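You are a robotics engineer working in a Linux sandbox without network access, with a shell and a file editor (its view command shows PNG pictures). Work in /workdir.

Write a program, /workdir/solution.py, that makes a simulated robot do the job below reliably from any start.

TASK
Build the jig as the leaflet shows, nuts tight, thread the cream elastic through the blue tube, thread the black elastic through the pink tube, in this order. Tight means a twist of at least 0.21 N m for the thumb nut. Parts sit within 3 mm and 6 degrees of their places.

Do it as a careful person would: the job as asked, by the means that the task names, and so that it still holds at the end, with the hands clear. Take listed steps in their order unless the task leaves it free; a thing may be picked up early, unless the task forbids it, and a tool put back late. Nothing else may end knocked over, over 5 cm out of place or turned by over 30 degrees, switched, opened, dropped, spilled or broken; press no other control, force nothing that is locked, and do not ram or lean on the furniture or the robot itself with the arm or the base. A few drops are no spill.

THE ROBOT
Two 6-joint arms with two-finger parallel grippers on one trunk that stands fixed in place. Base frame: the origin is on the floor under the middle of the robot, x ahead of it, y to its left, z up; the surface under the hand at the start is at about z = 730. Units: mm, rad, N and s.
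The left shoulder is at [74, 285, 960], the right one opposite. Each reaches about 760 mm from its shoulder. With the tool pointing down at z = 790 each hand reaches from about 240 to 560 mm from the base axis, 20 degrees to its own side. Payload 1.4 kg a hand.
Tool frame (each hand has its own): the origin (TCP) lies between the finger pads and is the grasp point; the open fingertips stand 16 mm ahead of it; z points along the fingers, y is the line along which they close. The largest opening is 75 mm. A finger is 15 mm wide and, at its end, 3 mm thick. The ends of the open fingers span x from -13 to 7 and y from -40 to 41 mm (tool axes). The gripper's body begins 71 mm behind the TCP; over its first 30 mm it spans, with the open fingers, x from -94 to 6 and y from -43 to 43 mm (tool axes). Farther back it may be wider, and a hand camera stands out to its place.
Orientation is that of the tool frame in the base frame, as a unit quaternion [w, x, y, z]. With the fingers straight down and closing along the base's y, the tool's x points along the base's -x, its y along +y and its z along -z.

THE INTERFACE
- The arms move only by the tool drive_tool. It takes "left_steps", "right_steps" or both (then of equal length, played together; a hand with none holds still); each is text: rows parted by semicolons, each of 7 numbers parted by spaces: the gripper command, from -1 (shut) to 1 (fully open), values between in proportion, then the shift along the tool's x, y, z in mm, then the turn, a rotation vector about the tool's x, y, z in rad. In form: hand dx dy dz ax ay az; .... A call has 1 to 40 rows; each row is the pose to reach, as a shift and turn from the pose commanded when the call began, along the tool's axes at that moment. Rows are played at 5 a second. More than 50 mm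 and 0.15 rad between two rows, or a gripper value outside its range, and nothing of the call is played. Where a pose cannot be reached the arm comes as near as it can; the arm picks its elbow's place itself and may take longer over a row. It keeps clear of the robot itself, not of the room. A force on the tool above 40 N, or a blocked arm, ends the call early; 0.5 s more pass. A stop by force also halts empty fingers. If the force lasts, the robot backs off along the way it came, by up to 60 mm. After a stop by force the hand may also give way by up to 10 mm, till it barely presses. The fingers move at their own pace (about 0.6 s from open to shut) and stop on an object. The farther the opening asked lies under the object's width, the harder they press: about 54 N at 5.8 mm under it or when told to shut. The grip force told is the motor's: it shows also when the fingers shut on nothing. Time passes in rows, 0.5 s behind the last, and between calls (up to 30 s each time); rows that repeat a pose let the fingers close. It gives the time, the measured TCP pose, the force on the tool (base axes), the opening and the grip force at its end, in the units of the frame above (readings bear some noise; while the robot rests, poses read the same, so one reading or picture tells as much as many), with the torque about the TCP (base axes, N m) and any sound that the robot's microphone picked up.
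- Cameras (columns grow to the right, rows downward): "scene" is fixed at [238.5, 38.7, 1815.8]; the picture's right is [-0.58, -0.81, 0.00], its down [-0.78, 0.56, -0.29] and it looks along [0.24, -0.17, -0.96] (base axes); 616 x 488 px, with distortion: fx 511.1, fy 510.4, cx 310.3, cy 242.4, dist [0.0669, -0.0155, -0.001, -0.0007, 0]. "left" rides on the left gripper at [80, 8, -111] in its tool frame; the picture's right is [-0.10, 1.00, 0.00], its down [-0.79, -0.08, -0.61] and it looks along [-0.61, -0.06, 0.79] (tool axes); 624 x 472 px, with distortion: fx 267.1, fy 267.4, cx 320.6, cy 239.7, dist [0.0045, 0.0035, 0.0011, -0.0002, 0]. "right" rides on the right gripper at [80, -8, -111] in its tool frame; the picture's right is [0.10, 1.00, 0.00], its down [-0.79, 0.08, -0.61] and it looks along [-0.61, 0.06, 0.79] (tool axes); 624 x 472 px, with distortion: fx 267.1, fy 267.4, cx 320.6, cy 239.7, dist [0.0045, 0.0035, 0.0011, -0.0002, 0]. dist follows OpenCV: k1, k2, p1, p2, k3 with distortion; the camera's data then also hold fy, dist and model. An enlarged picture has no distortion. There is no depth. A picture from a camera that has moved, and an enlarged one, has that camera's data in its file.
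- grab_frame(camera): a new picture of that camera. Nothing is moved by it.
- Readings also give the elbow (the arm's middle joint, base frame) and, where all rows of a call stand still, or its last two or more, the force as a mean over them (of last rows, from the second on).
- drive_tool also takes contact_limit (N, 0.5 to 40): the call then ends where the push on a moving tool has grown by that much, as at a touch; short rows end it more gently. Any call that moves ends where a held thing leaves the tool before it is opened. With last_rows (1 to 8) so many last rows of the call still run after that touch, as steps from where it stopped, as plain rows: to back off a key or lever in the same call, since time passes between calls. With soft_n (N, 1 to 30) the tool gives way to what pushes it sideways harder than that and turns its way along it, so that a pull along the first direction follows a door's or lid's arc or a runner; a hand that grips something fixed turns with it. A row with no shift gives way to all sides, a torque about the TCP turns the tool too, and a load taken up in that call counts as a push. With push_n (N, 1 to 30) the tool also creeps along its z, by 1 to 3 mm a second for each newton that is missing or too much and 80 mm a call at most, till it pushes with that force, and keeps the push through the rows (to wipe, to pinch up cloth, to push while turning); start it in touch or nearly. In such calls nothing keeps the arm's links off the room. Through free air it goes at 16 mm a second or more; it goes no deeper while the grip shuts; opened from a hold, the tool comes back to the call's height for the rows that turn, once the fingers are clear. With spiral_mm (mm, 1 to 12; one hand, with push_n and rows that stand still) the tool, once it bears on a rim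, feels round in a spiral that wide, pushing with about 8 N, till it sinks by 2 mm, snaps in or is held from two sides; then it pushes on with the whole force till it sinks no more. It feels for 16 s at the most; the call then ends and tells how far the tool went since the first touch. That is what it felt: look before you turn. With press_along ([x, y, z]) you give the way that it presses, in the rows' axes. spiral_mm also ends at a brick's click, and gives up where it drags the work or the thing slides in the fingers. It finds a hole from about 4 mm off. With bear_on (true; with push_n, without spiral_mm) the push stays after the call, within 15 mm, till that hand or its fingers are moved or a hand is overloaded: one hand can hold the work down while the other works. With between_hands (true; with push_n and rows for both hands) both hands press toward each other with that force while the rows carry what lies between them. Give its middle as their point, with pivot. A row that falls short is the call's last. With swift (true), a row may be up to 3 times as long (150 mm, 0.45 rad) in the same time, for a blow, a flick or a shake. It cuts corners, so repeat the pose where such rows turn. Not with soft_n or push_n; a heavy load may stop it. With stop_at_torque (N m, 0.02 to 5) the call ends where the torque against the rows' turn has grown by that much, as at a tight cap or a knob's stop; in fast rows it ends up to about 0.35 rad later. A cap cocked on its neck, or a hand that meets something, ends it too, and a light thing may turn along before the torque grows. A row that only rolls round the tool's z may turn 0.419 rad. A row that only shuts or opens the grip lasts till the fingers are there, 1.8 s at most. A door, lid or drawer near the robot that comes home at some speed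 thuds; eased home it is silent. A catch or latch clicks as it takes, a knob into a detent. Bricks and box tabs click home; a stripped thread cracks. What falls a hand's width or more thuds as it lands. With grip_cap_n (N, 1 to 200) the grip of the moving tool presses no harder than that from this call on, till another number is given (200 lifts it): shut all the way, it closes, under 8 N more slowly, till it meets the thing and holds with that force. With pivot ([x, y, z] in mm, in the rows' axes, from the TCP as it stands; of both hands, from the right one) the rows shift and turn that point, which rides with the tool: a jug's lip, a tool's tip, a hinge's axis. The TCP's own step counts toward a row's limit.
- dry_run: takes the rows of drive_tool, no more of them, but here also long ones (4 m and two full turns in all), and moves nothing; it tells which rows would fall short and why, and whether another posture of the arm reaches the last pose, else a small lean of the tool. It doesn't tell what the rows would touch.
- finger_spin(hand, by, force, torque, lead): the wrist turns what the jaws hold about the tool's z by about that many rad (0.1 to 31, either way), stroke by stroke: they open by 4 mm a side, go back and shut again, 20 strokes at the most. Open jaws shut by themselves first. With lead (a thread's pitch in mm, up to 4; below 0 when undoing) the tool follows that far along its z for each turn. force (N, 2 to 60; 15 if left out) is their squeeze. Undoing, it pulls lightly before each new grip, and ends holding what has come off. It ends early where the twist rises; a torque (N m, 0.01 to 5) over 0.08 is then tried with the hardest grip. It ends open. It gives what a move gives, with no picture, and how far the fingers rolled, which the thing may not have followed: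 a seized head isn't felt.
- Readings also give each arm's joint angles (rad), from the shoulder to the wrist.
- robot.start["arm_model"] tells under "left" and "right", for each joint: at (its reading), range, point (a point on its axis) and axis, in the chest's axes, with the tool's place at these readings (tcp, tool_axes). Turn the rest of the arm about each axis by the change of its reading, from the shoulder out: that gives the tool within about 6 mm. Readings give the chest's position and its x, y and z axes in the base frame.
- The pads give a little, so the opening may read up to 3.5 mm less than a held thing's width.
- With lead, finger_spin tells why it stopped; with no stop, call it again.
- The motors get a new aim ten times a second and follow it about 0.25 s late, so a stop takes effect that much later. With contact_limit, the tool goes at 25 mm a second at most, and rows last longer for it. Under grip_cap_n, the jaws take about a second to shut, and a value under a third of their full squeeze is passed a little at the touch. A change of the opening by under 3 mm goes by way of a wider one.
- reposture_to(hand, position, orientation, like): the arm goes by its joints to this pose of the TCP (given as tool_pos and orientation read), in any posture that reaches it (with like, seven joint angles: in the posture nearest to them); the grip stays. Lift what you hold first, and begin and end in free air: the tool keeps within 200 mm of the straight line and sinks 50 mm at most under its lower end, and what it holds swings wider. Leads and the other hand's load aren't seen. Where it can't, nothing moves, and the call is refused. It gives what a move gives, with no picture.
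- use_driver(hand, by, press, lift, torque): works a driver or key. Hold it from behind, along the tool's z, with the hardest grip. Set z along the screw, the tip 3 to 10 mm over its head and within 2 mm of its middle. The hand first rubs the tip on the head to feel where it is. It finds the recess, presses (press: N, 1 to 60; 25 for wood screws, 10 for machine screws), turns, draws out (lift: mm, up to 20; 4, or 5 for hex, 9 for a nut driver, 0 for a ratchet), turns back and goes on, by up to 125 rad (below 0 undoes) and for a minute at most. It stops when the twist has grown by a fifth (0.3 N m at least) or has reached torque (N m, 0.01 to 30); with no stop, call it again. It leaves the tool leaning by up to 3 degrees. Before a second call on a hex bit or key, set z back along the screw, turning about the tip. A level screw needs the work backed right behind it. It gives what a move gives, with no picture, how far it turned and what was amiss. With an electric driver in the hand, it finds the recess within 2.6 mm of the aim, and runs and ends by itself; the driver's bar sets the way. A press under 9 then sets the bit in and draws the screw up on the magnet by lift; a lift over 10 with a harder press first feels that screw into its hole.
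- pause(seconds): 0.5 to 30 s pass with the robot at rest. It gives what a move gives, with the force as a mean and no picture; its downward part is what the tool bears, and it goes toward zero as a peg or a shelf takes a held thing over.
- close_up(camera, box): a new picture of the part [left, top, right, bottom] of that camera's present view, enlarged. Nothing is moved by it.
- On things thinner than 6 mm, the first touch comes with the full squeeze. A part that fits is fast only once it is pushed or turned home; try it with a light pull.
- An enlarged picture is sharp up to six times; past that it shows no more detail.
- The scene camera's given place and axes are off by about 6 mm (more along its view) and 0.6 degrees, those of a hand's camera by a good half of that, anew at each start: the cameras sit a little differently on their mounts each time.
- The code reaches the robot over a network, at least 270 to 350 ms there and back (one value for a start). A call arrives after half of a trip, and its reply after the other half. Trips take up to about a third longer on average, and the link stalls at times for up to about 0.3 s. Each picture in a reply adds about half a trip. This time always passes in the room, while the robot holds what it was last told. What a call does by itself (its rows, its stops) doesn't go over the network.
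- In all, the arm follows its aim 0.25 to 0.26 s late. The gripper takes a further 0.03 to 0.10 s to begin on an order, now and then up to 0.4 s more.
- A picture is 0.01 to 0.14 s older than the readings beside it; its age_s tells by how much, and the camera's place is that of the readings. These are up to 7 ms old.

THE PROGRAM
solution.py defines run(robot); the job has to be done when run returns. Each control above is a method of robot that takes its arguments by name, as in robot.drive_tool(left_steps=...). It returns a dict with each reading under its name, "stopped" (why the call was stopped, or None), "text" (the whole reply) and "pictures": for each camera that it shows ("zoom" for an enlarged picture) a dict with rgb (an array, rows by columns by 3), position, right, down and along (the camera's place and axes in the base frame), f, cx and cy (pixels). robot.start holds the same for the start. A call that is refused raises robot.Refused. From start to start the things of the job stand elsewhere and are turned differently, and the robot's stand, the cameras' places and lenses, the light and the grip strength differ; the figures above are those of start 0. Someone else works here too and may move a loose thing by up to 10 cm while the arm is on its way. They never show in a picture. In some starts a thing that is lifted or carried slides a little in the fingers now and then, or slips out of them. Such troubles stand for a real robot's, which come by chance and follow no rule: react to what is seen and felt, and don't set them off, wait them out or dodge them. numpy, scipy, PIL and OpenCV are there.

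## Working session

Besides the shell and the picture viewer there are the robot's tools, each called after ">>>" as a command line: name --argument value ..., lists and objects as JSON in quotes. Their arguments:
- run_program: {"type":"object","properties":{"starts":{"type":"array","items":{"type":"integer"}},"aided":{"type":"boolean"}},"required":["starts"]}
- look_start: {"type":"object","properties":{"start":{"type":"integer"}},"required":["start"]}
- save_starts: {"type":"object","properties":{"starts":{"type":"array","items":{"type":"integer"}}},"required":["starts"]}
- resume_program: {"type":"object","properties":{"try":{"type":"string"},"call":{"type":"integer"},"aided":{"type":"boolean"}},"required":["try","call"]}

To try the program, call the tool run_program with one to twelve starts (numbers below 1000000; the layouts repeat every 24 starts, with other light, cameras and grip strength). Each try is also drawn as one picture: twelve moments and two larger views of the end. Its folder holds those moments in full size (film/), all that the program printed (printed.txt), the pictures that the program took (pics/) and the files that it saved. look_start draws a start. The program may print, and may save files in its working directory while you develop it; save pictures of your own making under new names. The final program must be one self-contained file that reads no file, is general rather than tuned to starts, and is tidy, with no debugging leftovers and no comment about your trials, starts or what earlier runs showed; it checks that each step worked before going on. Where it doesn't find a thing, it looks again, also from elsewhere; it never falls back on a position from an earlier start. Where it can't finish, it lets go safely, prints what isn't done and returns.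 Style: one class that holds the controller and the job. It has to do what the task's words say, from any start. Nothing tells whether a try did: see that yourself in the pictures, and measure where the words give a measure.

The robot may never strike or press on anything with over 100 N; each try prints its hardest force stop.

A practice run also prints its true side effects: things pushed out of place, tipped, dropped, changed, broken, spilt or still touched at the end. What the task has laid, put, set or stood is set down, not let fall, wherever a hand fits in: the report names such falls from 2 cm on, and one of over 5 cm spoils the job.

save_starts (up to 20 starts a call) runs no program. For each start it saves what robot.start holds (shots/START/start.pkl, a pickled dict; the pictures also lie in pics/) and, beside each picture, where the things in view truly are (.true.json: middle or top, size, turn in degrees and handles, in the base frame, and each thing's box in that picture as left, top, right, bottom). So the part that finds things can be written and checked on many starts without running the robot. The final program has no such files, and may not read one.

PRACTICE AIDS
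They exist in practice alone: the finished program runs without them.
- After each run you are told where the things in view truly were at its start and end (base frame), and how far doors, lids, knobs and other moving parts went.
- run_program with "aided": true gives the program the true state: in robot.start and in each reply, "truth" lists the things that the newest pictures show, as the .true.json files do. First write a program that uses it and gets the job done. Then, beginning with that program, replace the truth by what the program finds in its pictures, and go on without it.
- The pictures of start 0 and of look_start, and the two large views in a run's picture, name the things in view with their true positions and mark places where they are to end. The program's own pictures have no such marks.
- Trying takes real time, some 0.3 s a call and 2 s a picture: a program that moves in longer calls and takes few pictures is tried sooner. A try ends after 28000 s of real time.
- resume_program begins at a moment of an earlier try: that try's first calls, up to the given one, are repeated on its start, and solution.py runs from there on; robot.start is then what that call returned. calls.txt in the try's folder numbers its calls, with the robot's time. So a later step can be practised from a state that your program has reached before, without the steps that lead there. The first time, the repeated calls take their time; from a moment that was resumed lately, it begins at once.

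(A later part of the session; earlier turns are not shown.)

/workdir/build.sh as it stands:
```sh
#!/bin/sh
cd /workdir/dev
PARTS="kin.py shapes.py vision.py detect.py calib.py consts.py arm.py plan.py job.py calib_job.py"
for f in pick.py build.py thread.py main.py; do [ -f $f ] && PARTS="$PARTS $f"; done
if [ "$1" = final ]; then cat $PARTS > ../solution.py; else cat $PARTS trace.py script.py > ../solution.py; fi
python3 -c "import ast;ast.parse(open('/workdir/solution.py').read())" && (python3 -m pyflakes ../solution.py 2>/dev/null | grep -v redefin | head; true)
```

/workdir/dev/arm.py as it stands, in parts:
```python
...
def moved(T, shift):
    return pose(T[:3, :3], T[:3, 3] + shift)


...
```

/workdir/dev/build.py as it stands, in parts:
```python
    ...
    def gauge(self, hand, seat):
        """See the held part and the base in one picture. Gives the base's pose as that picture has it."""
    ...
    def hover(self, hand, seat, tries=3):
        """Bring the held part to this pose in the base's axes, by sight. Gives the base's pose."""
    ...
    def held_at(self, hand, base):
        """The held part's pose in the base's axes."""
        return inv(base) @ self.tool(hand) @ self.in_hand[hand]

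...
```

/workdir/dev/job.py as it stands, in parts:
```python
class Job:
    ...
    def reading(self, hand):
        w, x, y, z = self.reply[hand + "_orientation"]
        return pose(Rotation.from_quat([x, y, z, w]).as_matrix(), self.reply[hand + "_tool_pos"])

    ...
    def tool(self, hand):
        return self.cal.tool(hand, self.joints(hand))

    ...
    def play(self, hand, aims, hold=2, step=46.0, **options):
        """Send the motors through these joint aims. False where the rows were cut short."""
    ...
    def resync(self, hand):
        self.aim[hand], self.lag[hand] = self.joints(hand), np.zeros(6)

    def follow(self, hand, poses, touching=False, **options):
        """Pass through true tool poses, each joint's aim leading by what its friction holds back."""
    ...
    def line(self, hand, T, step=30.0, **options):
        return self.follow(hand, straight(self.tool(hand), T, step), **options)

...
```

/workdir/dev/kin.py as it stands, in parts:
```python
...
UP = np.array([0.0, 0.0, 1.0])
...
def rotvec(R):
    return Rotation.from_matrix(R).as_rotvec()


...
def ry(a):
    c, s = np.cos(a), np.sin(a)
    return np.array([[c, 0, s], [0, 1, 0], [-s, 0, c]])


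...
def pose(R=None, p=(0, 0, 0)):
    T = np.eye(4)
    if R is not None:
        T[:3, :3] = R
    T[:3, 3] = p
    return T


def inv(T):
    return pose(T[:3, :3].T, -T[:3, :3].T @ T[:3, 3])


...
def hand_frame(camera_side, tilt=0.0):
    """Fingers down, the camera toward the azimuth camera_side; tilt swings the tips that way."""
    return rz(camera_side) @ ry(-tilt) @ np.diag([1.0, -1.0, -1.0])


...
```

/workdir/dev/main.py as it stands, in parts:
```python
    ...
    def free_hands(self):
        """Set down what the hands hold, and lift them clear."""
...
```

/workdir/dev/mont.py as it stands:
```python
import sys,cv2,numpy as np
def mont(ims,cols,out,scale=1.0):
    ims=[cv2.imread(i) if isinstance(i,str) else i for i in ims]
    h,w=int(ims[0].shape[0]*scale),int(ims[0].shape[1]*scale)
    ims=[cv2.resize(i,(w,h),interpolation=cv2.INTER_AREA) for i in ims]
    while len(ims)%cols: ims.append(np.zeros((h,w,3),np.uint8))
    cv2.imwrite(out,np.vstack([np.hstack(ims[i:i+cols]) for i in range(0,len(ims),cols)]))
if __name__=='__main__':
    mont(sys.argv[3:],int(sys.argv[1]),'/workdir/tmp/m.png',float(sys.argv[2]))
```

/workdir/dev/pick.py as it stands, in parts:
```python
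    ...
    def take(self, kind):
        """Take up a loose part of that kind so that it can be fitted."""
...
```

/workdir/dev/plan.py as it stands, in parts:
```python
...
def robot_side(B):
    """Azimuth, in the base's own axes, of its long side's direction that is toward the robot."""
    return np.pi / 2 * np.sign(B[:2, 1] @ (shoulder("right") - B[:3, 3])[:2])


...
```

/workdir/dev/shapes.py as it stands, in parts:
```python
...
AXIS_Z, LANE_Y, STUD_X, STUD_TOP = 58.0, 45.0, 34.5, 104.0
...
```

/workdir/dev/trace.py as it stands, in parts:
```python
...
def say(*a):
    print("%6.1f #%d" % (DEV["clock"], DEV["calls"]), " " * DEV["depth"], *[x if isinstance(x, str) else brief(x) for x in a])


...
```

```bash
cd /workdir && cat dev/pick.py dev/main.py dev/script_main.py
```

```text
    # ------------------------------------------------------------ taking and setting down

    def grasps(self, part, T, to_fit):
        """Ways to take the part at T, as tool pose, opening and cost: to fit it, or just to move it."""
        kind, middle, found = part.kind, T[:3, 3], []
        upright = abs(T[2, 2]) > 0.7
        around = np.arange(24) * np.pi / 12

        def add(side, tilt, touch, opening, cost=0.0, pad=(0, 0, 10)):
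            R = hand_frame(side, np.radians(tilt))
            G = pose(R, touch - R @ pad)
            found.append((moved(G, max(TABLE + 2.5 - apply(G, hand_corners(opening))[:, 2].min(), 0) * UP), opening, cost))

        if kind == "bar":
            axis = azimuth(T[:3, 0])
            for side in (axis, axis + np.pi):
                if to_fit:
                    add(side, 0, middle, 42)
                    continue
                for tilt in (0, -20, -40, -55):
                    for skew in (0, -0.4, 0.4, -0.8, 0.8):
                        for along in (0, 30):
                            add(side + skew, tilt, middle + along * heading(side), 42 + 41 * abs(skew),
                                8 * abs(skew) + along / 15)
        elif kind == "nut":
            for side in around:
                for tilt in (0,) if to_fit else (0, -20, -40, -50):
                    add(side, tilt, middle, 54)
        elif not upright:
            for side in azimuth(T[:3, 2]) + np.array([0, np.pi]):
                for tilt in (0, -15) if to_fit else (0, -20, -40):
                    if kind == "pipe" and to_fit:
                        add(side, -tilt, middle - 28 * heading(side) - 4 * UP, 48, pad=(7, 0, 16))
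                    else:
                        add(side, tilt, middle - 5 * UP, 48 if kind == "pipe" else 68, pad=(0, 0, 14))
                        for skew in () if to_fit else (-0.4, 0.4):
                            add(side + skew, tilt, middle - 5 * UP, 75, 4, pad=(0, 0, 14))
        else:
            for side in around:
                if not to_fit:
                    for tilt in (0, -20, -40, -55):
                        add(side, tilt, middle + (26 if kind == "pipe" else 6) * UP, 55 if kind == "pipe" else 72)
                elif kind == "pipe":
                    for tilt in (-65, -72, -58):
                        add(side, tilt, middle + 28 * UP - 4 * heading(side), 55, abs(tilt + 65) / 5, (7, 0, 16))
                else:
                    add(side, -55, middle + 10 * heading(side), 72, pad=(0, 0, 0))
        return found

    def best_grasp(self, hand, grasps, points, rise=55.0):
        """The grasp with the most room and reach: its room, tool pose and opening, or None."""
        q, ranked, best = self.joints(hand), [], (-np.inf, None)
        for G, opening, cost in grasps:
            reach = min(self.slack(hand, G), self.slack(hand, moved(G, rise * UP)) + 0.02)
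            if reach > 0.07:
                ranked.append((25 * min(reach, 0.3) - cost - np.abs(inverse(hand, G) - q).max(), G, opening))
        for merit, G, opening in sorted(ranked, key=lambda r: -r[0]):
            if merit + 14 < best[0]:
                break
            room = min(self.clearance(hand, moved(G, z * UP), points, opening, TABLE - 20) for z in (0, rise / 2, rise))
            merit += min(room, 14) - 30 * (room < 4)
            if merit > best[0]:
                best = merit, (room, G, opening)
        return best[1]

    def sight(self, hand, part, low=False):
        """Look at the part where it is expected and correct its pose. False where it isn't there."""
        view, others = self.look(hand, apply(part.T, part.shape.corners), 28), self.things(part)
        spread = spread_for(part.kind, part.T, 2.5, 2.0) if low else spread_for(part.kind, part.T, 6.0, 1.0)
        T = best_shift(view, part.shape, part.T, 14, others, level=not low)[1]
        fits = [refine([view], part.shape, start, spread, 4, others) for start in (part.T, T)]
        fit = max(fits, key=lambda f: f.score)
        fit = refine([view], part.shape, fit.T, spread, 2, others)
        if fit.score > 0.5 and colour_match(view, part.kind, fit.T, others)[0] > 0.2:
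            part.T = level(fit.T, part.T)
            return True
        return False

    def search(self, hand, part):
        """Find a part that isn't where it was: first nearby, then all over the table."""
        for distance, steep in ((300, 1.1), (380, 0.9)):
            self.viewpoint(hand, np.r_[part.T[:2, 3], TABLE + 10], distance, steep=steep)
            fits = find_loose(self.look(hand), part.kind, self.things(part))
            fits = [f for f in fits if f.score > 0.55 and self.stranger(part.kind, f.T, 30, part)]
            if fits and gap(fits[0].T, part.T)[0] < 220:
                part.T = fits[0].T
                return
        self.recount()
        raise Trouble("the " + NAMES[part.kind] + " wasn't where it had been")

    def pick(self, hand, part, to_fit):
        """Take the part up. False where no grasp serves."""
        seen = False
        for _ in range(5):
            choice = self.best_grasp(hand, self.grasps(part, part.T, to_fit), self.obstacles(hand, part))
            if choice is None or choice[0] < 4:
                return False
            _, G, self.opening[hand] = choice
            before, low = part.T, G[2, 2] > -0.85
            if low and not seen:
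                self.viewpoint(hand, part.T[:3, 3], 210, azimuth(apply(G, [80, 0, -111]) - G[:3, 3]), 0.85)
                seen = self.sight(hand, part)
                if not seen:
                    self.search(hand, part)
                continue
            self.travel(hand, moved(G, (40 if low else 55) * UP), hold=3)
            if not self.sight(hand, part, low):
                seen = False
                self.search(hand, part)
                continue
            G = part.T @ inv(before) @ G
            if gap(before, part.T)[0] > 12 or gap(before, part.T)[1] > 0.2 or self.slack(hand, G) < 0.03:
                continue
            if self.close_on(hand, part, G):
                return True
            seen = False
        raise Trouble("the " + NAMES[part.kind] + " couldn't be taken up")

    def close_on(self, hand, part, G):
        self.follow(hand, [moved(G, z * UP) for z in (36, 22, 10, 0)], hold=3)
        if gap(self.tool(hand), G)[0] < 7:
            self.settle(hand, G)
            part.T = facing(part.T, G, part.kind)
            grip, opening = inv(self.tool(hand)) @ part.T, self.opening[hand]
            if 0.75 < self.fingers(hand, 0) / GRIPPED[part.kind] < 1.9:
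                self.held[hand], self.in_hand[hand] = part, squared(grip, part.kind)
                self.line(hand, moved(G, 30 * UP))
                self.check_hold(hand)
                return True
            self.fingers(hand, opening)
        self.line(hand, moved(G, 55 * UP))
        return False

    def let_go(self, hand, opening, back):
        """Open the fingers and draw the hand back by that shift."""
        part, T = self.held[hand], self.tool(hand)
        self.fingers(hand, opening)
        if part:
            part.T, self.held[hand] = T @ self.in_hand[hand], None
        self.line(hand, moved(T, back), hold=0)

    def free_spot(self, hand, part, rest):
        """A pose on the table for the held part, resting as in rest, handy and out of the base's way."""
        cells = GRID[::3, ::3].reshape(-1, 3)
        reach = np.linalg.norm(cells[:, :2] - shoulder(hand)[:2], axis=1)
        cells = cells[(reach > 250) & (reach < 430) & (self.room_at(cells) > 40) & (cells[:, 1] < 0)]
        site, points = self.cal.base() if self.site is None else self.site, self.obstacles(hand, part)
        way = np.array([B[:2, 3] for B in straight(self.cal.base(), site)])
        local = np.abs(apply(inv(site), cells))
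        merit = np.minimum(self.spare(cells, part), 110) + 0.5 * np.minimum(self.room_at(cells), 80)
        merit -= 0.08 * np.linalg.norm(cells - rest[:3, 3], axis=1)
        merit -= 2 * np.maximum(165 - cKDTree(way).query(cells[:, :2])[0], 0)
        merit -= 40 * (part.kind in ("pipe", "blue", "pink")) * (local[:, :2] < [260, 120]).all(1)
        facing = azimuth((rest @ inv(self.in_hand[hand]))[:3, 0])
        for cell in cells[np.argsort(-merit)[:60:2]]:
            for turn in (0, 0.5, -0.5, 1.0, -1.0, 1.5, -1.5):
                spin = rz(bearing(hand, cell)[0] + np.pi + turn - facing)
                T = pose(spin @ rest[:3, :3], [*cell[:2], rest[2, 3]])
                G, cloud = T @ inv(self.in_hand[hand]), part.points(T)[::5]
                if (min(self.slack(hand, moved(G, z * UP)) for z in (0, 50)) > 0.08
                        and self.spare(cloud, part).min() > 25 and self.room_at(cloud).min() > 15
                        and not in_the_way(cloud, straight(self.cal.base(), site))
                        and self.clearance(hand, G, points, 75, TABLE - 20) > 10):
                    return T
        raise Trouble("no free place for the " + NAMES[part.kind])

    def put_down(self, hand):
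        """Set the held part down on a free place, the way up that it was taken."""
        part = self.held[hand]
        rest = self.free_spot(hand, part, part.T)
        G = rest @ inv(self.in_hand[hand])
        self.travel(hand, moved(G, 30 * UP))
        self.check_hold(hand)
        self.follow(hand, [moved(G, z * UP) for z in (16, 6, 1, -2.5)], touching=True, hold=3)
        self.let_go(hand, min(self.width(hand) + 24, 75), 60 * UP)
        part.T = pose(rest[:3, :3], [*part.T[:2, 3], rest[2, 3]])

    def shift(self, part):
        """Move a part to a free place; where it is hemmed in, its nearest neighbour instead."""
        near = sorted((p for p in self.parts if p.seat is None), key=lambda p: gap(p.T, part.T)[0])
        for p in near[:3]:
            if self.pick("right", p, False):
                return self.put_down("right")
        raise Trouble("the " + NAMES[part.kind] + " can't be reached")

    def take(self, kind):
        """Take up a loose part of that kind so that it can be fitted."""
        for _ in range(4):
            loose = [p for p in self.of_kind(kind) if p.seat is None]
            if not loose:
                self.recount()
                continue
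            loose.sort(key=lambda p: bearing("right", p.T[:3, 3])[1])
            for part in loose:
                if self.pick("right", part, True):
                    return part
            self.shift(loose[0])
        raise Trouble("no " + NAMES[kind] + " could be taken up")

    def make_room(self, poses, opening):
        """Move the loose parts away that the right hand would meet in these poses."""
        for part in [p for p in self.parts if p.seat is None]:
            if min(self.clearance("right", T, part.points(), opening) for T in poses) < 10:
                self.shift(part)

    # ------------------------------------------------------------ moving the base within reach

    def reach_at(self, B):
        """Least joint slack over the poses that the job needs with the base at B."""
        d = heading(exit_side(B))
        least = min(self.slack("right", B @ T) for y in (-LANE_Y, LANE_Y) for T in pipe_poses(y))
        for s in (-1, 1):
            if least > 0:
                lane = s * LANE_Y * np.array([0, 1, 0])
                least = min(
                    least, max(min(self.slack("right", B @ T) for T in tube_poses(s * LANE_Y, a)) for a in (0, np.pi)),
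                    *(self.slack("right", B @ pose(hand_frame(robot_side(B) + a), [s * STUD_X, 0, 135])) for a in (-1, 0, 1)),
                    *(self.slack("left", B @ pose(hand_frame(azimuth(-d), -0.6), lane - x * d + 75 * UP)) for x in (50, 190)),
                    *(self.slack("right", B @ pose(hand_frame(azimuth(-d), -0.1), lane + x * d + 62 * UP)) for x in (62, 270)))
        return least

    def on_table(self, B, margin):
        """Whether the base at B, and the strip where the bodkins come out, lie on bare table."""
        strip = [x * heading(exit_side(B)) + [0, y, 0] for x in (100, 200, 300) for y in (-LANE_Y, LANE_Y)]
        return self.room_at(apply(B, np.vstack([FOOTPRINT, strip]))).min() >= margin

    def choose_site(self):
        """Where the base is to stand, and the parts that are in its way there."""
        now, loose = self.cal.base(), [(p, p.points()[::7]) for p in self.parts if p.seat is None]
        sites = [pose(rz(yaw), [x, y, TABLE]) for x in range(340, 470, 15) for y in range(-260, -100, 15)
                 for turn in np.radians(np.arange(88, 135, 8)) for yaw in (turn, turn - np.pi)]
        best, tight = (np.inf, None, []), min(self.room_at(apply(now, FOOTPRINT)).min(), 10)
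        for effort, B in sorted(((0.1 * gap(now, B)[0] + 25 * gap(now, B)[1], B) for B in sites), key=lambda s: s[0]):
            if effort > best[0]:
                break
            if not self.on_table(B, 15) or sum(in_the_way(c, [B]) for _, c in loose) * 50 + effort > best[0]:
                continue
            way, reach = drag_path(now, B), self.reach_at(B)
            if reach > 0.15 and all(self.room_at(apply(T, FOOTPRINT)).min() >= tight for T in way):
                blocking = [p for p, cloud in loose if in_the_way(cloud, way)]
                cost = effort + 50 * len(blocking) + 200 * max(0.3 - reach, 0)
                cost += sum(25 for p, c in loose if p.kind == "pipe" and p not in blocking
                            and (np.abs(apply(inv(B), p.T[:3, 3])[:2]) < [200, 110]).all())
                best = min(best, (cost, B, blocking), key=lambda b: b[0])
        if best[1] is None:
            raise Trouble("no place for the base within reach")
        return best[1:]

    def look_at_base(self, hand="right", doubt=0.4, toward=None, near=290):
        """Measure the base again; where it isn't found, look for it all over the table."""
        for distance, margin in ((near, 5 + 25 * doubt), (380, 120)):
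            self.viewpoint(hand, self.cal.base()[:3, 3] + 35 * UP, distance, toward)
            view = self.look(hand, apply(self.cal.base(), SHAPES["base"].corners), margin)
            base = self.base_in(view, doubt)
            if base is not None:
                return view, base
            doubt = 1.0
        self.locate_base(self.scan("right"))
        raise Trouble("the base wasn't where it had been")

    def drag(self, site):
        """Slide the base toward the site, by a rail or, where that is out of reach, by a stud."""
        hand, now = "right", self.cal.base()
        points, best = self.obstacles(hand, "base"), (0.0, None)
        holds = [(side, 46.5, 38.0) for side in (-np.pi / 2, np.pi / 2)]
        holds += [(side, 61.0, 30.0) for side in np.arange(12) * np.pi / 6]
        for side, depth, opening in holds:
            way = drag_path(now, site if depth < 50 else pose(now[:3, :3], now[:3, 3] * 0.4 + site[:3, 3] * 0.6))
            for x in (-STUD_X, STUD_X):
                for tilt in (-25, -10, -40):
                    R = hand_frame(side, np.radians(tilt))
                    grip = pose(R, [x, 0, 0] - R @ [0, 0, 10] * [1, 1, 0])
                    grip[2, 3] = depth - apply(grip, hand_corners(opening))[:, 2].min()
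                    if min(self.slack(hand, moved(now @ grip, z * UP)) for z in (0, 65)) < 0.07:
                        continue
                    n, least = 0, 0.3
                    for B in way:
                        least_here = self.slack(hand, moved(B @ grip, 20 * UP))
                        if least_here < 0.07 or self.clearance(hand, B @ grip, points, opening) < 6:
                            break
                        n, least = n + 1, min(least, least_here)
                    merit = n / len(way) * (1.0 if depth < 50 else 0.35) + 0.2 * least * (n > 0)
                    if merit > best[0]:
                        best = merit, (grip, opening, way[:n])
        if best[1] is None:
            raise Trouble("the base can't be reached")
        grip, self.opening[hand], way = best[1]
        self.travel(hand, moved(now @ grip, 65 * UP), hold=3)
        base = self.base_in(self.look(hand, apply(now, SHAPES["base"].corners)), 0.3)
        if base is None or gap(base, now)[0] > 15:
            return
        G = base @ grip
        self.follow(hand, [moved(G, z * UP) for z in (48, 30, 14, 0)], hold=3)
        if gap(self.tool(hand), G)[0] < 7 and self.fingers(hand, 0) > 4:
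            grip = inv(base) @ self.tool(hand)
            self.follow(hand, [moved(B @ grip, 20 * UP) for B in [base] + way], touching=True, step=18, hold=3)
            got = level(self.tool(hand) @ inv(grip), base)
            beyond = moved(between(got, way[-1], 1.9) @ grip, 20 * UP)
            if self.slack(hand, beyond) > 0.03:
                self.follow(hand, [beyond], touching=True, step=12, hold=3)
            self.line(hand, self.tool(hand), touching=True)
            self.cal.set_base(level(self.tool(hand) @ inv(grip), base))
        self.let_go(hand, best[1][1], 70 * UP)

    def set_base_right(self):
        """Bring the base to where both arms can work on it."""
        for _ in range(8):
            now = self.cal.base()
            if self.reach_at(now) > 0.1 and self.on_table(now, 5):
                self.site = None
                return
            self.site, blocking = self.choose_site()
            if blocking:
                self.shift(blocking[0])
            else:
                self.drag(self.site)
                self.look_at_base(doubt=1.0)
        raise Trouble("the base couldn't be brought within reach")

    # ------------------------------------------------------------ the job as a whole

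    def free_hands(self):
        """Set down what the hands hold, and lift them clear."""
        for hand in SIDE:
            try:
                self.check_hold(hand)
                if self.held[hand]:
                    self.line(hand, moved(self.tool(hand), 40 * UP))
                    self.put_down(hand)
                elif self.tool(hand)[2, 3] < TABLE + 130:
                    self.line(hand, moved(self.tool(hand), 50 * UP))
            except Trouble as trouble:
                print(trouble)

    def persist(self, step, *args):
        """Do a step; where it goes wrong, tidy up and begin it again."""
        for tries_left in range(5, -1, -1):
            try:
                return step(*args)
            except Trouble as trouble:
                print(trouble)
                self.free_hands()
                if not tries_left:
                    raise


def run(robot):
    pass

RESUME = "016_start9/state_243.pkl"


def script(job, resumed):
    steps = [(job.survey,), (job.set_base_right,), (job.lay_tube, "blue", -LANE_Y), (job.lay_tube, "pink", LANE_Y),
             (job.slide_pipe, -LANE_Y), (job.slide_pipe, LANE_Y), (job.fit_bar, STUD_X), (job.fit_bar, -STUD_X),
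             (job.screw_nut, STUD_X)]
    for step in steps[2 + sum(p.seat is not None for p in job.parts) if resumed else 0:]:
        job.persist(*step)
```

```bash
cd /workdir && cat dev/build.py dev/trace.py dev/load.py
```

```text
    # ------------------------------------------------------------ building the jig

    def see_held(self, view):
        """Measure where the part lies in the fingers, as it may have slid. Raises where it isn't there."""
        hand, pad = view.hand, pose(None, (0, 0, 10))
        part, grip = self.held[hand], self.in_hand[hand]
        yaw = 0.008 if part.kind in ("bar", "red", "yellow") else 1e-3
        loose = [2.0, 0.5, 2.0, 0.008, 0.05, yaw]
        firm = [2.0, 0.5, 0.05, 0.008, 1e-3, yaw] if part.kind in ("bar", "nut") else loose
        fit = refine([view], part.shape, view.tool @ grip, firm, 3)
        for turn in (0, -0.15, 0.15, -0.35, 0.35):
            if fit.score > 0.65:
                break
            T = best_shift(view, part.shape, view.tool @ pad @ pose(ry(turn)) @ inv(pad) @ grip, 14)[1]
            other = refine([view], part.shape, view.tool @ squared(inv(view.tool) @ T, part.kind), loose, 4)
            fit = other if other.score > fit.score + 0.1 + 0.3 * abs(turn) else fit
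        if fit.score < 0.4:
            raise Trouble("the " + NAMES[part.kind] + " isn't seen in the fingers")
        self.in_hand[hand] = inv(view.tool) @ fit.T

    def gauge(self, hand, seat):
        """See the held part and the base in one picture. Gives the base's pose as that picture has it."""
        self.check_hold(hand)
        corners = self.held[hand].shape.corners
        view = self.look(hand, np.vstack([apply(T, corners) for T in
                                          (self.tool(hand) @ self.in_hand[hand], self.cal.base() @ seat)]), 45)
        self.see_held(view)
        base = self.base_in(view, 0.05)
        if base is None:
            self.look_at_base(hand, 1.0)
        return base

    def hover(self, hand, seat, tries=3):
        """Bring the held part to this pose in the base's axes, by sight. Gives the base's pose."""
        self.travel(hand, moved(self.cal.base() @ seat @ inv(self.in_hand[hand]), 6 * UP), hold=3)
        for _ in range(4):
            base = self.gauge(hand, seat)
            G = (self.cal.base() if base is None else base) @ seat @ inv(self.in_hand[hand])
            far = gap(self.tool(hand), G)[0]
            if far > 15:
                self.travel(hand, moved(G, 6 * UP), hold=3)
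            elif base is not None:
                self.line(hand, G, hold=3)
                self.settle(hand, G, 1.0, self.in_hand[hand][:3, 3], np.diag([1, 1, 0.3]), tries)
                return base
        raise Trouble("the " + NAMES[self.held[hand].kind] + " couldn't be brought over its place")

    def held_at(self, hand, base):
        """The held part's pose in the base's axes."""
        return inv(base) @ self.tool(hand) @ self.in_hand[hand]

    def seen_at(self, view, base, part, seat):
        """The pose, in the base's axes, of a part that should be at seat, or None."""
        spread = [3, 3, 3, 0.05, 0.05, 0.1 if part.kind == "bar" else 1e-3]
        others = self.things(part, "base") + [(SHAPES["base"], base)]
        fits = [refine([view], part.shape, T, spread, 3, others)
                for T in (base @ seat, best_shift(view, part.shape, base @ seat, 12, others, True)[1])]
        fit = fits[1] if fits[1].score > fits[0].score + 0.08 else fits[0]
        return inv(base) @ fit.T if fit.score > 0.45 else None

    def inspect(self, part, seat, toward=None):
        """Look at a part in the jig. Gives its pose in the base's axes, or None."""
        target = apply(self.cal.base(), seat[:3, 3] * [0.6, 0.6, 1])
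        self.viewpoint("right", target, 220, toward, 1.25)
        view = self.look("right", apply(self.cal.base(), SHAPES["base"].corners), 5)
        base = self.base_in(view, 0.05)
        if base is None:
            view, base = self.look_at_base(doubt=1.0)
        return self.seen_at(view, base, part, seat)

    def accept(self, part, seat):
        part.seat, part.T = seat, self.cal.base() @ seat

    def lay_tube(self, kind, y):
        hand, base = "right", self.cal.base()
        side = max((0.0, np.pi), key=lambda a: min(self.slack(hand, base @ T) for T in tube_poses(y, a)))
        self.make_room([base @ T for T in tube_poses(y, side)], 55)
        part, seat = self.take(kind), lane_seat(y, side, TUBE_LEAN)
        base = self.hover(hand, moved(seat, 27 * UP))
        G = base @ seat @ inv(self.in_hand[hand])
        self.follow(hand, [moved(G, z * UP) for z in (18, 10, 4, 0)], touching=True, hold=3)
        say("at", untwist(inv(seat) @ self.held_at(hand, base)) * [1, 1, 1, 57, 57, 57], np.array(self.reply["right_contact_force"]))
        self.let_go(hand, self.width(hand) + 7, 60 * UP)
        self.accept(part, seat)
        T = self.inspect(part, seat)
        say("seen", None if T is None else untwist(inv(seat) @ T) * [1, 1, 1, 57, 57, 57])

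    def slide_pipe(self, y):
        hand, seat = "right", lane_seat(y)
        self.make_room([self.cal.base() @ T for T in pipe_poses(y)], 45)
        part = self.take("pipe")

        def at(front, high, pitch=0.0):
            return pose(ry(-pitch), [front, y, AXIS_Z + high]) @ pose(seat[:3, :3], [-44, 0, 0])

        def show(tag):
            T = self.held_at(hand, base)
            say(tag, "front", apply(T, [0, 0, 44]) - [0, y, AXIS_Z], "axis", T[:3, 2] * 57, "F", base[:3, :3].T @ self.reply["right_contact_force"])

        def go(*stops, **options):
            done = self.follow(hand, [base @ at(*s) @ inv(self.in_hand[hand]) for s in stops], **options)
            show("go %s %s" % (stops[-1], done))
            return done

        base = self.hover(hand, at(-34, 15))
        show("hover")
        go((-34, 7), (-33, 0), touching=True, hold=3)
        self.settle(hand, base @ at(-32, 0) @ inv(self.in_hand[hand]), 1.0, apply(self.in_hand[hand], [0, 0, 44]), tries=2)
        show("settled")
        base = self.gauge(hand, at(-10, 0))
        show("seen")
        go((-24, -0.5), (-14, 0), touching=True, hold=3, contact_limit=10)
        base = self.gauge(hand, at(0, 0))
        show("seen")
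        go((0, 3, 0.02), (14, 6, 0.04), (30, 6, 0.04), touching=True, hold=3, contact_limit=10)
        base = self.gauge(hand, at(30, 0))
        show("seen")
        go((30, 0), touching=True, hold=3)
        self.let_go(hand, self.width(hand) + 12, 45 * UP - 8 * base[:3, 0])
        self.accept(part, inv(base) @ part.T)
        self.fingers(hand, 0)
        push = [base @ pose(hand_frame(0), [x, y, z]) for x, z in ((-80, 100), (-78, 54), (-49, 54))]
        self.line(hand, push[0])
        self.line(hand, push[1])
        base = self.base_in(self.look(hand, apply(base, SHAPES["base"].corners)), 0.05)
        self.line(hand, push[2], step=8, touching=True, hold=3)
        self.follow(hand, [moved(push[2], -10 * base[:3, 0]), push[0]], hold=0)
        self.accept(part, seat)
        T = self.inspect(part, seat)
        say("seen", None if T is None else untwist(inv(seat) @ T) * [1, 1, 1, 57, 57, 57])

    def aim_at_stud(self, hand, over):
        """Trim the held part's place by sight till a dip of the arm brings it to over, then dip."""
        for _ in range(7):
            base = self.gauge(hand, over)
            if base is None:
                base = self.hover(hand, moved(over, 5 * UP), 1)
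                continue
            point = self.in_hand[hand][:3, 3]
            fall = self.nod(hand, point)
            slant = np.array([[1, 0, -fall[0] / fall[2]], [0, 1, -fall[1] / fall[2]], [0, 0, 1]])
            miss = slant @ (apply(self.tool(hand), point) - apply(base, over[:3, 3]))
            say("miss", base[:3, :3].T @ miss, self.in_hand[hand][:3, 3], rotvec(self.held_at(hand, base)[:3, :3] @ over[:3, :3].T) * 57)
            if np.hypot(*miss[:2]) < 0.6 and miss[2] > 0.5:
                break
            G = moved(base @ over @ inv(self.in_hand[hand]), fall / fall[2] * 4.5)
            self.settle(hand, G, 0.3, point, slant * [[1], [1], [0.2]], 2, 25.0)
        free = self.reply[hand + "_contact_force"][2]
        for _ in range(5):
            height = self.held_at(hand, base)[2, 3] - over[2, 3]
            if height < -5 or self.reply[hand + "_contact_force"][2] > max(free, 0) + 3.5:
                break
            self.dip(hand, max(height, -2) + 7)
            say("dipped", self.held_at(hand, base)[:3, 3] - over[:3, 3], base[:3, :3].T @ self.reply["right_contact_force"])
        return base

    def fit_bar(self, x):
        hand = "right"
        seat = pose(hand_frame(robot_side(self.cal.base())), [x, 0, 76.5])
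        part = self.take("bar")
        over = moved(seat, (STUD_TOP + 6 - 76.5) * UP)
        self.hover(hand, moved(over, 5 * UP), 1)
        for _ in range(6):
            base = self.aim_at_stud(hand, over)
            if self.held_at(hand, base)[2, 3] < over[2, 3] - 4:
                break
            base = self.gauge(hand, over)
            say("stuck", self.held_at(hand, base)[:3, 3] - over[:3, 3])
            self.dip(hand, -14)
        G = base @ seat @ inv(self.in_hand[hand])
        self.follow(hand, [moved(G, z * UP) for z in (18, 10, 4, -2)], touching=True, hold=3)
        say("seated", self.held_at(hand, base)[:3, 3] - seat[:3, 3])
        self.let_go(hand, self.width(hand) + 8, 50 * UP)
        self.accept(part, seat)
        T = self.inspect(part, seat)
        say("seen", None if T is None else untwist(inv(seat) @ T) * [1, 1, 1, 57, 57, 57])

    def roll(self, hand, centre, by, step=0.13, sink=0.0, **options):
        """Turn the tool clockwise about the upright through centre. Gives how far it got."""
        T, n = self.tool(hand), int(abs(by) / step) + 1
        about = [pose(rz(-by * t), centre - sink * t * UP) @ pose(None, -centre) @ T for t in np.arange(1, n + 1) / n]
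        self.follow(hand, about, touching=True, **options)
        return wrap(azimuth(T[:3, 0]) - azimuth(self.tool(hand)[:3, 0]) - by / 2) + by / 2

    def twist_felt(self, hand):
        return self.reply[hand + "_moment"][2]

    def screw_nut(self, x):
        hand = "right"
        seat = pose(hand_frame(robot_side(self.cal.base())) @ ry(np.pi), [x, 0, 90.5])
        part = self.take("nut")
        over = moved(seat, (STUD_TOP + 8 - 90.5) * UP)
        self.hover(hand, moved(over, 5 * UP), 1)
        base = self.aim_at_stud(hand, over)
        G = base @ seat @ inv(self.in_hand[hand])
        self.follow(hand, [moved(G, z * UP) for z in (10, 5, 0)], touching=True, hold=3)
        say("down", self.held_at(hand, base)[:3, 3] - seat[:3, 3], np.array(self.reply["right_contact_force"]))
        base = self.gauge(hand, seat)
        at = self.held_at(hand, base)
        say("on stud", at[:3, 3] - seat[:3, 3])
        self.line(hand, self.tool(hand), touching=True)
        self.fingers(hand, 54)
        self.held[hand] = None
        self.accept(part, pose(seat[:3, :3], [x, 0, at[2, 3]]))
        for _ in range(14):
            centre = part.T[:3, 3]
            G = pose(hand_frame(bearing(hand, centre)[0] + np.pi), centre + 14 * UP)
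            reach = [a for a in np.arange(-16, 17) * 0.11 if self.slack(hand, G @ pose(rz(a))) > 0.08]
            now = wrap(azimuth(G[:3, 0]) - azimuth(self.tool(hand)[:3, 0]))
            self.follow(hand, [G @ pose(rz(a)) for a in np.linspace(now, reach[0], int(abs(now - reach[0]) / 0.13) + 2)[1:]], hold=3)
            G = G @ pose(rz(reach[0]))
            view = self.look(hand, apply(self.cal.base(), SHAPES["base"].corners), 0)
            base = self.base_in(view, 0.05)
            fit = refine([view], part.shape, base @ part.seat, [0.3, 0.3, 2, 0.005, 0.005, 1e-3], 3)
            T = inv(base) @ fit.T
            say("nut", T[:3, 3] - seat[:3, 3], fit.score, repr([(t["centre"][2], t["yaw"]) for t in DEV.get("truth") or [] if "nut" in t["name"] and t["centre"][2] > 800]))
            self.accept(part, pose(seat[:3, :3], [x, 0, T[2, 3]]))
            G = pose(G[:3, :3], fit.T[:3, 3] + 14 * UP)
            self.settle(hand, G, 1.8, tries=2)
            self.fingers(hand, 0)
            got = self.roll(hand, fit.T[:3, 3], reach[-1] - reach[0], sink=0.6, stop_at_torque=0.25)
            say("rolled", got, reach[-1] - reach[0], self.twist_felt(hand), np.array(self.reply["right_contact_force"]), self.tool(hand)[:3, 3] - G[:3, 3], self.width(hand))
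            if got < reach[-1] - reach[0] - 0.2:
                for _ in range(6):
                    got = self.roll(hand, fit.T[:3, 3], 0.04, hold=3)
                    self.look(hand, apply(self.cal.base(), SHAPES["base"].corners), 0)
                    say("more", got, self.twist_felt(hand), np.array(self.reply["right_contact_force"]), repr([(t["centre"], t["yaw"]) for t in DEV.get("truth") or [] if "nut" in t["name"] and t["centre"][2] > 800 or "base" in t["name"]]))
                    if abs(self.twist_felt(hand)) > 0.4:
                        break
                break
            self.fingers(hand, 54)
        self.let_go(hand, 54, 50 * UP)
        self.accept(part, seat)
        T = self.inspect(part, seat)
        say("seen", None if T is None else untwist(inv(seat) @ T) * [1, 1, 1, 57, 57, 57], repr([t for t in DEV.get("truth") or [] if "nut" in t["name"] and t["centre"][2] > 800]))


# ================================================================ DEV ONLY
import pickle, sys, time, os, traceback, functools
np.set_printoptions(precision=1, suppress=True, linewidth=200)
DEV = dict(stack=[], depth=0, calls=0, views=[], clock=0.0, job=None)


def brief(v):
    if isinstance(v, np.ndarray) and v.shape == (4, 4):
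        return "[%.1f %.1f %.1f|z %.2f %.2f %.2f]" % (*v[:3, 3], *v[:3, 2])
    if isinstance(v, Part): return v.kind + "@%.0f,%.0f" % tuple(v.T[:2, 3])
    if isinstance(v, View): return "v%d" % v.n
    if isinstance(v, Fit): return "fit(%.2f n%d c%.2f %s)" % (v.score, v.count, v.cover, brief(v.T))
    if isinstance(v, (float, np.floating)): return "%.2f" % v
    if isinstance(v, np.ndarray): return str(v) if v.size <= 6 else "arr"
    if isinstance(v, (list, tuple)): return "(" + ",".join(brief(x) for x in v) + ")" if len(v) <= 4 else "list%d" % len(v)
    if callable(v): return "fn"
    return str(v)[:60]


def say(*a):
    print("%6.1f #%d" % (DEV["clock"], DEV["calls"]), " " * DEV["depth"], *[x if isinstance(x, str) else brief(x) for x in a])


class Spy:
    def __init__(self, robot):
        self.r, self.start, self.Refused = robot, robot.start, robot.Refused

    def __getattr__(self, name):
        def call(**kw):
            r = getattr(self.r, name)(**kw)
            if name != "close_up":
                with open("calls.pkl", "ab") as f: pickle.dump((name, kw, {k: v for k, v in r.items() if k not in ("pictures", "truth")}, DEV["stack"][-1:]), f)
            DEV["calls"] += 1
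            DEV["clock"] = r.get("clock", DEV["clock"])
            if r.get("truth"): DEV["truth"] = r["truth"]
            odd = [l for l in r["text"].split("\n") if not l.startswith(("left_", "right_", "chest", "clock", "taken", "truth")) and "joints allow" not in l]
            if odd and name not in ("close_up", "dry_run"): say("  TEXT", name, " | ".join(odd)[:420])
            return r
        return call


QUIET = "reading joints tool width play things obstacles clearance slack raised sweep route repose loads room_at spare check_hold follow resync grasps of_kind stranger held_at twist_felt roll nod persist accept best_grasp reach_at on_table".split()


def traced(name, fn):
    @functools.wraps(fn)
    def inner(self, *a, **k):
        leaf = name in ("dip", "look", "line", "settle", "fingers", "base_in", "travel")
        t0 = time.process_time()
        if not leaf: say(name, *a)
        DEV["depth"] += 1
        DEV["stack"].append(name)
        try:
            r = fn(self, *a, **k)
        except Trouble as e:
            DEV["depth"] -= 1
            say("!!", name, str(e)); raise
        finally:
            DEV["stack"].pop()
        DEV["depth"] -= 1
        if name == "look":
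            r.n = len(DEV["views"]); r.fits = []; DEV["views"].append(r); r.call = DEV["calls"]; r.truth = DEV.get("truth"); r.width = self.width(a[0]); r.things = [(k, T.copy()) for sh, T in self.things() for k in SHAPES if SHAPES[k] is sh]
            say("look", a[0], r, "zoom %.1f" % (r.f / 267), "cpu %.1f" % (time.process_time() - t0))
        elif name in ("line", "travel", "settle"):
            now = self.tool(a[0])
            say(name, a[0], a[1], "off", now[:3, 3] - a[1][:3, 3], "%.1fdeg" % np.degrees(gap(now, a[1])[1]), "F", np.array(self.reply[a[0] + "_contact_force"]), "w", self.width(a[0]), "->", r, *(["cpu %.1f" % (time.process_time() - t0)] if name == "travel" else []))
        elif name == "base_in":
            say(name, *a, "->", None if r is None else untwist(inv(self.cal.base()) @ r) * [1, 1, 1, 57, 57, 57], a[0].fits[-1][2] if a[0].fits else None, "cpu %.1f" % (time.process_time() - t0))
        elif leaf or r is not None:
            say(name, *(a if leaf else ()), "->", r)
        if name in CHECKPOINTS: checkpoint(self, name)
        return r
    return inner


CHECKPOINTS = ("survey", "set_base_right", "lay_tube", "slide_pipe", "fit_bar", "screw_nut", "thread")
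_refine = refine


def refine(views, shape, T, *a, **k):
    f = _refine(views, shape, T, *a, **k)
    for v in views:
        if hasattr(v, "fits"): v.fits.append(([n for n in SHAPES if SHAPES[n] is shape][0], inv(v.cam) @ f.T, f))
    return f


def checkpoint(job, name):
    state = {k: v for k, v in job.__dict__.items() if k not in ("robot", "reply")}
    for p in job.parts: p.shape = None
    parts = list(job.parts)
    state["parts"] = [dict(p.__dict__) for p in parts]
    for p in job.parts: p.shape = SHAPES[p.kind]
    state["cal"] = job.cal.__dict__; state["held"] = {h: None for h in SIDE}
    state["reply"] = {k: v for k, v in job.reply.items() if k != "pictures"}
    pickle.dump(state, open("state_%d.pkl" % (DEV["calls"] + DEV.get("first", 0)), "wb"))
    say("CHECKPOINT", name, DEV["calls"] + DEV.get("first", 0)); dump()


def restore(robot, path):
    job = Job.__new__(Job); state = pickle.load(open(path, "rb")); job.__dict__.update(state)
    job.robot = robot; job.cal = Calibration.__new__(Calibration); job.cal.__dict__.update(state["cal"])
    job.parts = []
    for d in state["parts"]:
        p = Part(d["kind"], d["T"]); p.__dict__.update(d); p.shape = SHAPES[p.kind]; job.parts.append(p)
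    DEV["first"] = int(path.split("_")[-1][:-4])
    return job


def dump():
    os.makedirs("views", exist_ok=True)
    for v in DEV["views"]:
        if not getattr(v, "dumped", False) and (v is not DEV["views"][-1] or DEV.get("end")):
            pickle.dump(dict(png=cv2.imencode(".png", v.rgb)[1], f=v.f, centre=v.centre, hand=v.hand, joints=v.joints, cam=v.cam, mount=v.mount, table=v.table, width=v.width, truth=v.truth, things=v.things,
                             fits=[(k, T, f.score) for k, T, f in v.fits]), open("views/%d.pkl" % v.n, "wb"))
            v.dumped = True
    DEV["views"] = [v if i >= len(DEV["views"]) - 8 or not getattr(v, "dumped", False) else Gone for i, v in enumerate(DEV["views"])]


class Gone: dumped = True


for _n, _f in list(Job.__dict__.items()):
    if callable(_f) and not _n.startswith("_") and _n not in QUIET:
        setattr(Job, _n, traced(_n, _f))


def run(robot):
    sys.stdout = open("log.txt", "w", buffering=1)
    spy = Spy(robot)
    try:
        resumed = robot.start.get("clock", 1) > 0
        job = restore(spy, "/workdir/runs/" + RESUME) if resumed else Job(spy)
        DEV["job"] = job
        script(job, resumed)
    except Exception:
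        print(traceback.format_exc())
    DEV["end"] = True; dump()
    if DEV["job"]:
        j = DEV["job"]; say("END cpu %.0f" % time.process_time(), *j.parts[:4]); say(*j.parts[4:]); say("base", j.cal.base(), np.degrees(j.cal.x[32]), "x", np.degrees(j.cal.x[:6]), j.cal.x[9:12])
import sys,pickle,time,glob
sys.path.insert(0,'/workdir/dev')
from mont import mont
for _f in ('kin','shapes','vision','calib'): exec(compile(open(f'/workdir/dev/{_f}.py').read(),_f+'.py','exec'))
import os
if os.path.exists('/workdir/dev/detect.py'): exec(compile(open('/workdir/dev/detect.py').read(),'detect.py','exec'))
np.set_printoptions(precision=2,suppress=True,linewidth=170)
def rd(r,h):
    w,x,y,z=r[h+'_orientation']; return pose(Rotation.from_quat([x,y,z,w]).as_matrix(),r[h+'_tool_pos'])
def mounts(d):
    _s=pickle.load(open('/workdir/shots/%s/start.pkl'%d.split('start')[-1],'rb'))
    return {h:inv(rd(_s,h))@camera_pose(_s['pictures'][h]) for h in SIDE}
def loadcal(d):
    cal=Calibration(mounts(d)); cal.x,cal.P=pickle.load(open(d+'/cal.pkl','rb')); return cal
def mkview(s,cal,table=None):
    h=s['cam']; q=inverse(h,camera_pose(s['pic'])@inv(cal.given[h]))
    return View(s['pic'],h,q,s['read'][h+'_width'],cal.mount(h),cal.camera(h,q),table)
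def overlay(v,items,own=True):
    im=v.rgb[...,::-1].copy()
    if own: cv2.drawContours(im,cv2.findContours(v.own,cv2.RETR_LIST,cv2.CHAIN_APPROX_NONE)[0],-1,(255,0,255),1)
    for sh,T in items:
        for u in visible_edges(v,sh,T)[1]: cv2.circle(im,tuple((u*16).astype(int)),12,(0,0,255) if sh.colour=='yellow' else (0,255,255),-1,cv2.LINE_AA,4)
    return im
def truthT(t): return pose(rz(np.radians(t['yaw'])),[*t['centre'][:2],730 if t['name']=='jig base' else t['centre'][2]])
def rundir(x):
    if x.startswith('s'): return sorted(glob.glob('/workdir/runs/*_start%s'%x[1:])+glob.glob('/workdir/runs/*_start%s_*'%x[1:]))[-1]
    return sorted(glob.glob('/workdir/runs/'+x[1:]+'*'))[-1]
def loadview(d,n):
    s=pickle.load(open('%s/views/%d.pkl'%(d,n),'rb'))
    v=View(dict(rgb=cv2.imdecode(s['png'],1),f=s['f'],cx=s['centre'][0],cy=s['centre'][1]),s['hand'],s['joints'],s['width'],s['mount'],s['cam'],s['table'])
    v.fits,v.truth,v.width,v.things=s['fits'],s['truth'],s['width'],[(SHAPES[k],T) for k,T in s['things']]
    return v
```

View /workdir/start0/pics/000_scene.png

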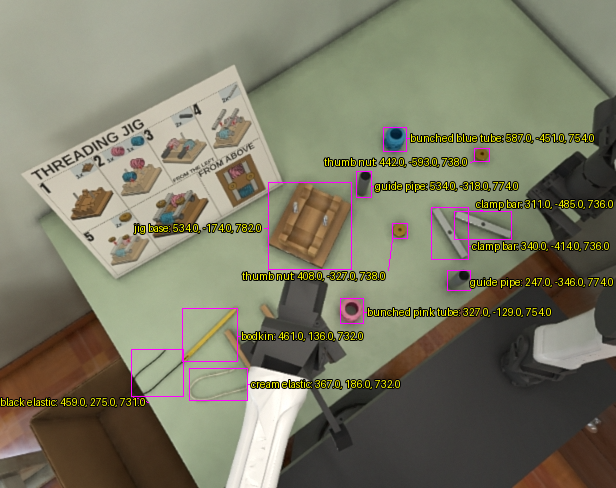

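```bash
cd /workdir && ls shots runs && cat shots/0/pics/*scene*.true.json 2>/dev/null | python3 -c "
import json,sys
d=json.load(sys.stdin)
for t in (d if isinstance(d,list) else d.get('things',d)): print(t)
"; ls shots/0 shots/0/pics; cat dev/show.py dev/crop.py dev/calls.py
```

```text
runs:
002_start10
003_start10
004_start10
005_start10
006_start10
007_start10
008_start3
009_start0
009_start2
009_start4
009_start6
010_start10
011_start1
011_start5
011_start8
012_start0
012_start2
012_start9
013_start9
014_start9
015_start9
016_start9
017_start9
018_start9
019_start9
020_start9

shots:
0
1
10
11
2
3
4
5
6
7
8
9
{'name': 'jig base', 'centre': [534.0, -174.0, 782.0], 'size': [130.0, 160.0, 104.0], 'yaw': -151.0, 'tilt': 0, 'foot_top_z': [730.0, 834.0], 'box': [268, 182, 351, 269]}
{'name': 'bunched blue tube', 'centre': [587.0, -451.0, 754.0], 'size': [45.0, 45.0, 48.0], 'yaw': -43.0, 'tilt': 0, 'foot_top_z': [730.0, 778.0], 'box': [383, 127, 406, 151]}
{'name': 'guide pipe', 'centre': [247.0, -346.0, 774.0], 'size': [25.0, 25.0, 88.0], 'yaw': -130.0, 'tilt': 0, 'foot_top_z': [730.0, 818.0], 'box': [447, 270, 470, 290]}
{'name': 'clamp bar', 'centre': [340.0, -414.0, 736.0], 'size': [16.0, 125.0, 12.0], 'yaw': -99.0, 'tilt': 0, 'foot_top_z': [730.0, 742.0], 'box': [431, 207, 468, 259]}
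{'name': 'bunched pink tube', 'centre': [327.0, -129.0, 754.0], 'size': [45.0, 45.0, 48.0], 'yaw': -94.0, 'tilt': 0, 'foot_top_z': [730.0, 778.0], 'box': [340, 298, 363, 323]}
{'name': 'guide pipe', 'centre': [534.0, -318.0, 774.0], 'size': [25.0, 25.0, 88.0], 'yaw': -155.0, 'tilt': 0, 'foot_top_z': [730.0, 818.0], 'box': [356, 171, 371, 197]}
{'name': 'clamp bar', 'centre': [311.0, -485.0, 736.0], 'size': [16.0, 125.0, 12.0], 'yaw': 121.0, 'tilt': 0, 'foot_top_z': [730.0, 742.0], 'box': [454, 211, 511, 239]}
{'name': 'thumb nut', 'centre': [442.0, -593.0, 738.0], 'size': [30.0, 30.0, 16.0], 'yaw': -88.0, 'tilt': 0, 'foot_top_z': [730.0, 746.0], 'box': [474, 148, 489, 161]}
{'name': 'thumb nut', 'centre': [408.0, -327.0, 738.0], 'size': [30.0, 30.0, 16.0], 'yaw': 112.0, 'tilt': 0, 'foot_top_z': [730.0, 746.0], 'box': [392, 223, 407, 238]}
{'name': 'cream elastic', 'centre': [367.0, 186.0, 732.0], 'corners': [[371.0, 132.0, 731.0], [396.0, 223.0, 731.0], [371.0, 232.0, 731.0], [326.0, 135.0, 732.0]], 'top_z': 733.0, 'box': [189, 368, 247, 400]}
{'name': 'blue tube', 'top': [587.0, -451.0, 754.0], 'size': [21.0, 21.0], 'yaw': -43.0}
{'name': 'black elastic', 'centre': [459.0, 275.0, 731.0], 'corners': [[447.0, 211.0, 732.0], [488.0, 229.0, 731.0], [467.0, 320.0, 730.0], [442.0, 317.0, 731.0]], 'top_z': 733.0, 'box': [131, 349, 183, 396]}
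{'name': 'pink tube', 'top': [327.0, -129.0, 754.0], 'size': [21.0, 21.0], 'yaw': -94.0}
{'name': 'bodkin', 'centre': [303.0, 64.0, 732.0], 'size': [150.0, 8.0, 5.0], 'yaw': -108.0, 'tilt': 0, 'foot_top_z': [730.0, 735.0]}
{'name': 'bodkin', 'centre': [461.0, 136.0, 732.0], 'size': [150.0, 8.0, 5.0], 'yaw': -80.0, 'tilt': 0, 'foot_top_z': [730.0, 735.0], 'box': [182, 308, 237, 361]}
shots/0:
pics
start.pkl

shots/0/pics:
000_left.json
000_left.png
000_left.true.json
000_right.json
000_right.png
000_right.true.json
000_scene.json
000_scene.png
000_scene.true.json
"""show.py run n1 n2 ... [-s scale] [-c cols] [-r raw]: overlay the last fit of each kind on the saved views -> tmp/m.png"""
import sys
exec(open('/workdir/dev/load.py').read())
if __name__=='__main__':
    a=sys.argv[1:]; opt={'-s':0.8,'-c':3,'-r':0}
    for k in opt:
        if k in a: i=a.index(k); opt[k]=float(a[i+1]); del a[i:i+2]
    ims=[]; d=None
    for x in a:
        if not x.lstrip('-').isdigit(): d=rundir(x); continue
        n=int(x)
        if n<0: n+=len(glob.glob(d+'/views/*.pkl'))
        v=loadview(d,n); last={}
        for k,T,s in v.fits: last[k]=(T,s)
        im=v.rgb[...,::-1].copy() if opt['-r'] else overlay(v,[(SHAPES[k],v.cam@T) for k,(T,s) in last.items()])
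        cv2.putText(im,'%s v%d '%(d.split('/')[-1],n)+' '.join('%s %.2f'%(k,s) for k,(T,s) in last.items()),(4,462),0,0.55,(255,255,255),2); ims.append(im)
    mont(ims,min(int(opt['-c']),len(ims)),'/workdir/tmp/m.png',opt['-s'])
"""crop.py run n x0 y0 x1 y1 [n x0 ...]: raw crops of saved views, enlarged -> tmp/m.png"""
import sys
exec(open('/workdir/dev/load.py').read())
d=rundir(sys.argv[1]); a=list(map(int,sys.argv[2:])); ims=[]
for i in range(0,len(a),5):
    n,x0,y0,x1,y1=a[i:i+5]; im=loadview(d,n).rgb[y0:y1,x0:x1,::-1]
    k=min(480/im.shape[1],480/im.shape[0]); im=cv2.resize(im,None,fx=k,fy=k,interpolation=cv2.INTER_CUBIC)
    o=np.zeros((480,480,3),np.uint8); o[:im.shape[0],:im.shape[1]]=im[:480,:480]; cv2.putText(o,'v%d'%n,(4,470),0,0.6,(255,255,255),2); ims.append(o)
mont(ims,min(3,len(ims)),'/workdir/tmp/m.png',1.0)
"""calls.py run first last: the recorded calls (close_ups left out)"""
import sys
exec(open('/workdir/dev/load.py').read())
def calls(d):
    f=open(d+'/calls.pkl','rb'); out=[]
    while True:
        try: out.append(pickle.load(f))
        except EOFError: return out
if __name__=='__main__':
    for i,(n,kw,r,st) in list(enumerate(calls(rundir(sys.argv[1]))))[int(sys.argv[2]):int(sys.argv[3])]:
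        h='left' if 'left_steps' in kw else 'right'
        rows=kw.get(h+'_steps','').split(';')
        print(i,st,r['clock'],len(rows),'rows ->',r[h+'_tool_pos'],r[h+'_contact_force'],r[h+'_width'],r[h+'_grasp_force'],r['stopped'])
        if len(sys.argv)>4: print('   ',[[round(float(x)) for x in row.split()[1:4]] for row in rows])
```

```bash
cd /workdir && cat > dev/script.py <<'EOF'

RESUME = "016_start9/state_243.pkl"


def script(job, resumed):
    self, hand, x = job, "right", STUD_X
    seat = pose(hand_frame(robot_side(self.cal.base())) @ ry(np.pi), [x, 0, 90.5])
    over = moved(seat, (STUD_TOP + 8 - 90.5) * UP)
    for off in ((2.5, 0), (0, 2.5), (-2.5, 0), (0, -2.5), (1.5, 1.5), (0, 0)):
        try:
            if not self.held[hand]:
                part = self.take("nut")
            base = self.hover(hand, moved(over, [*off, 4]), 2)
            base = self.gauge(hand, over)
            say("START", off, self.held_at(hand, base)[:3, 3] - over[:3, 3], np.array(self.reply["right_contact_force"]))
            G = base @ moved(over, [*off, -1]) @ inv(self.in_hand[hand])
            self.follow(hand, [G], touching=True, hold=3)
            base = self.gauge(hand, over)
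            say("TOUCH", self.held_at(hand, base)[:3, 3] - over[:3, 3], np.array(self.reply["right_contact_force"]))
            q0 = self.aim[hand].copy(); T0 = self.reading(hand)
            self.play(hand, [], hold=3, push_n=8, spiral_mm=4)
            base = self.gauge(hand, over)
            say("SPIRAL", self.held_at(hand, base)[:3, 3] - over[:3, 3], np.array(self.reply["right_contact_force"]), rotvec(self.held_at(hand, base)[:3, :3] @ over[:3, :3].T) * 57)
            self.resync(hand)
            T = self.tool(hand)
            self.play(hand, [], hold=3)
            say("REST", self.tool(hand)[:3, 3] - T[:3, 3], np.array(self.reply["right_contact_force"]))
            self.line(hand, moved(T, 30 * UP), step=8, hold=3)
        except Trouble as t:
            say("TROUBLE", str(t)); self.free_hands()
EOF
./build.sh
```

```text
(no output)
```

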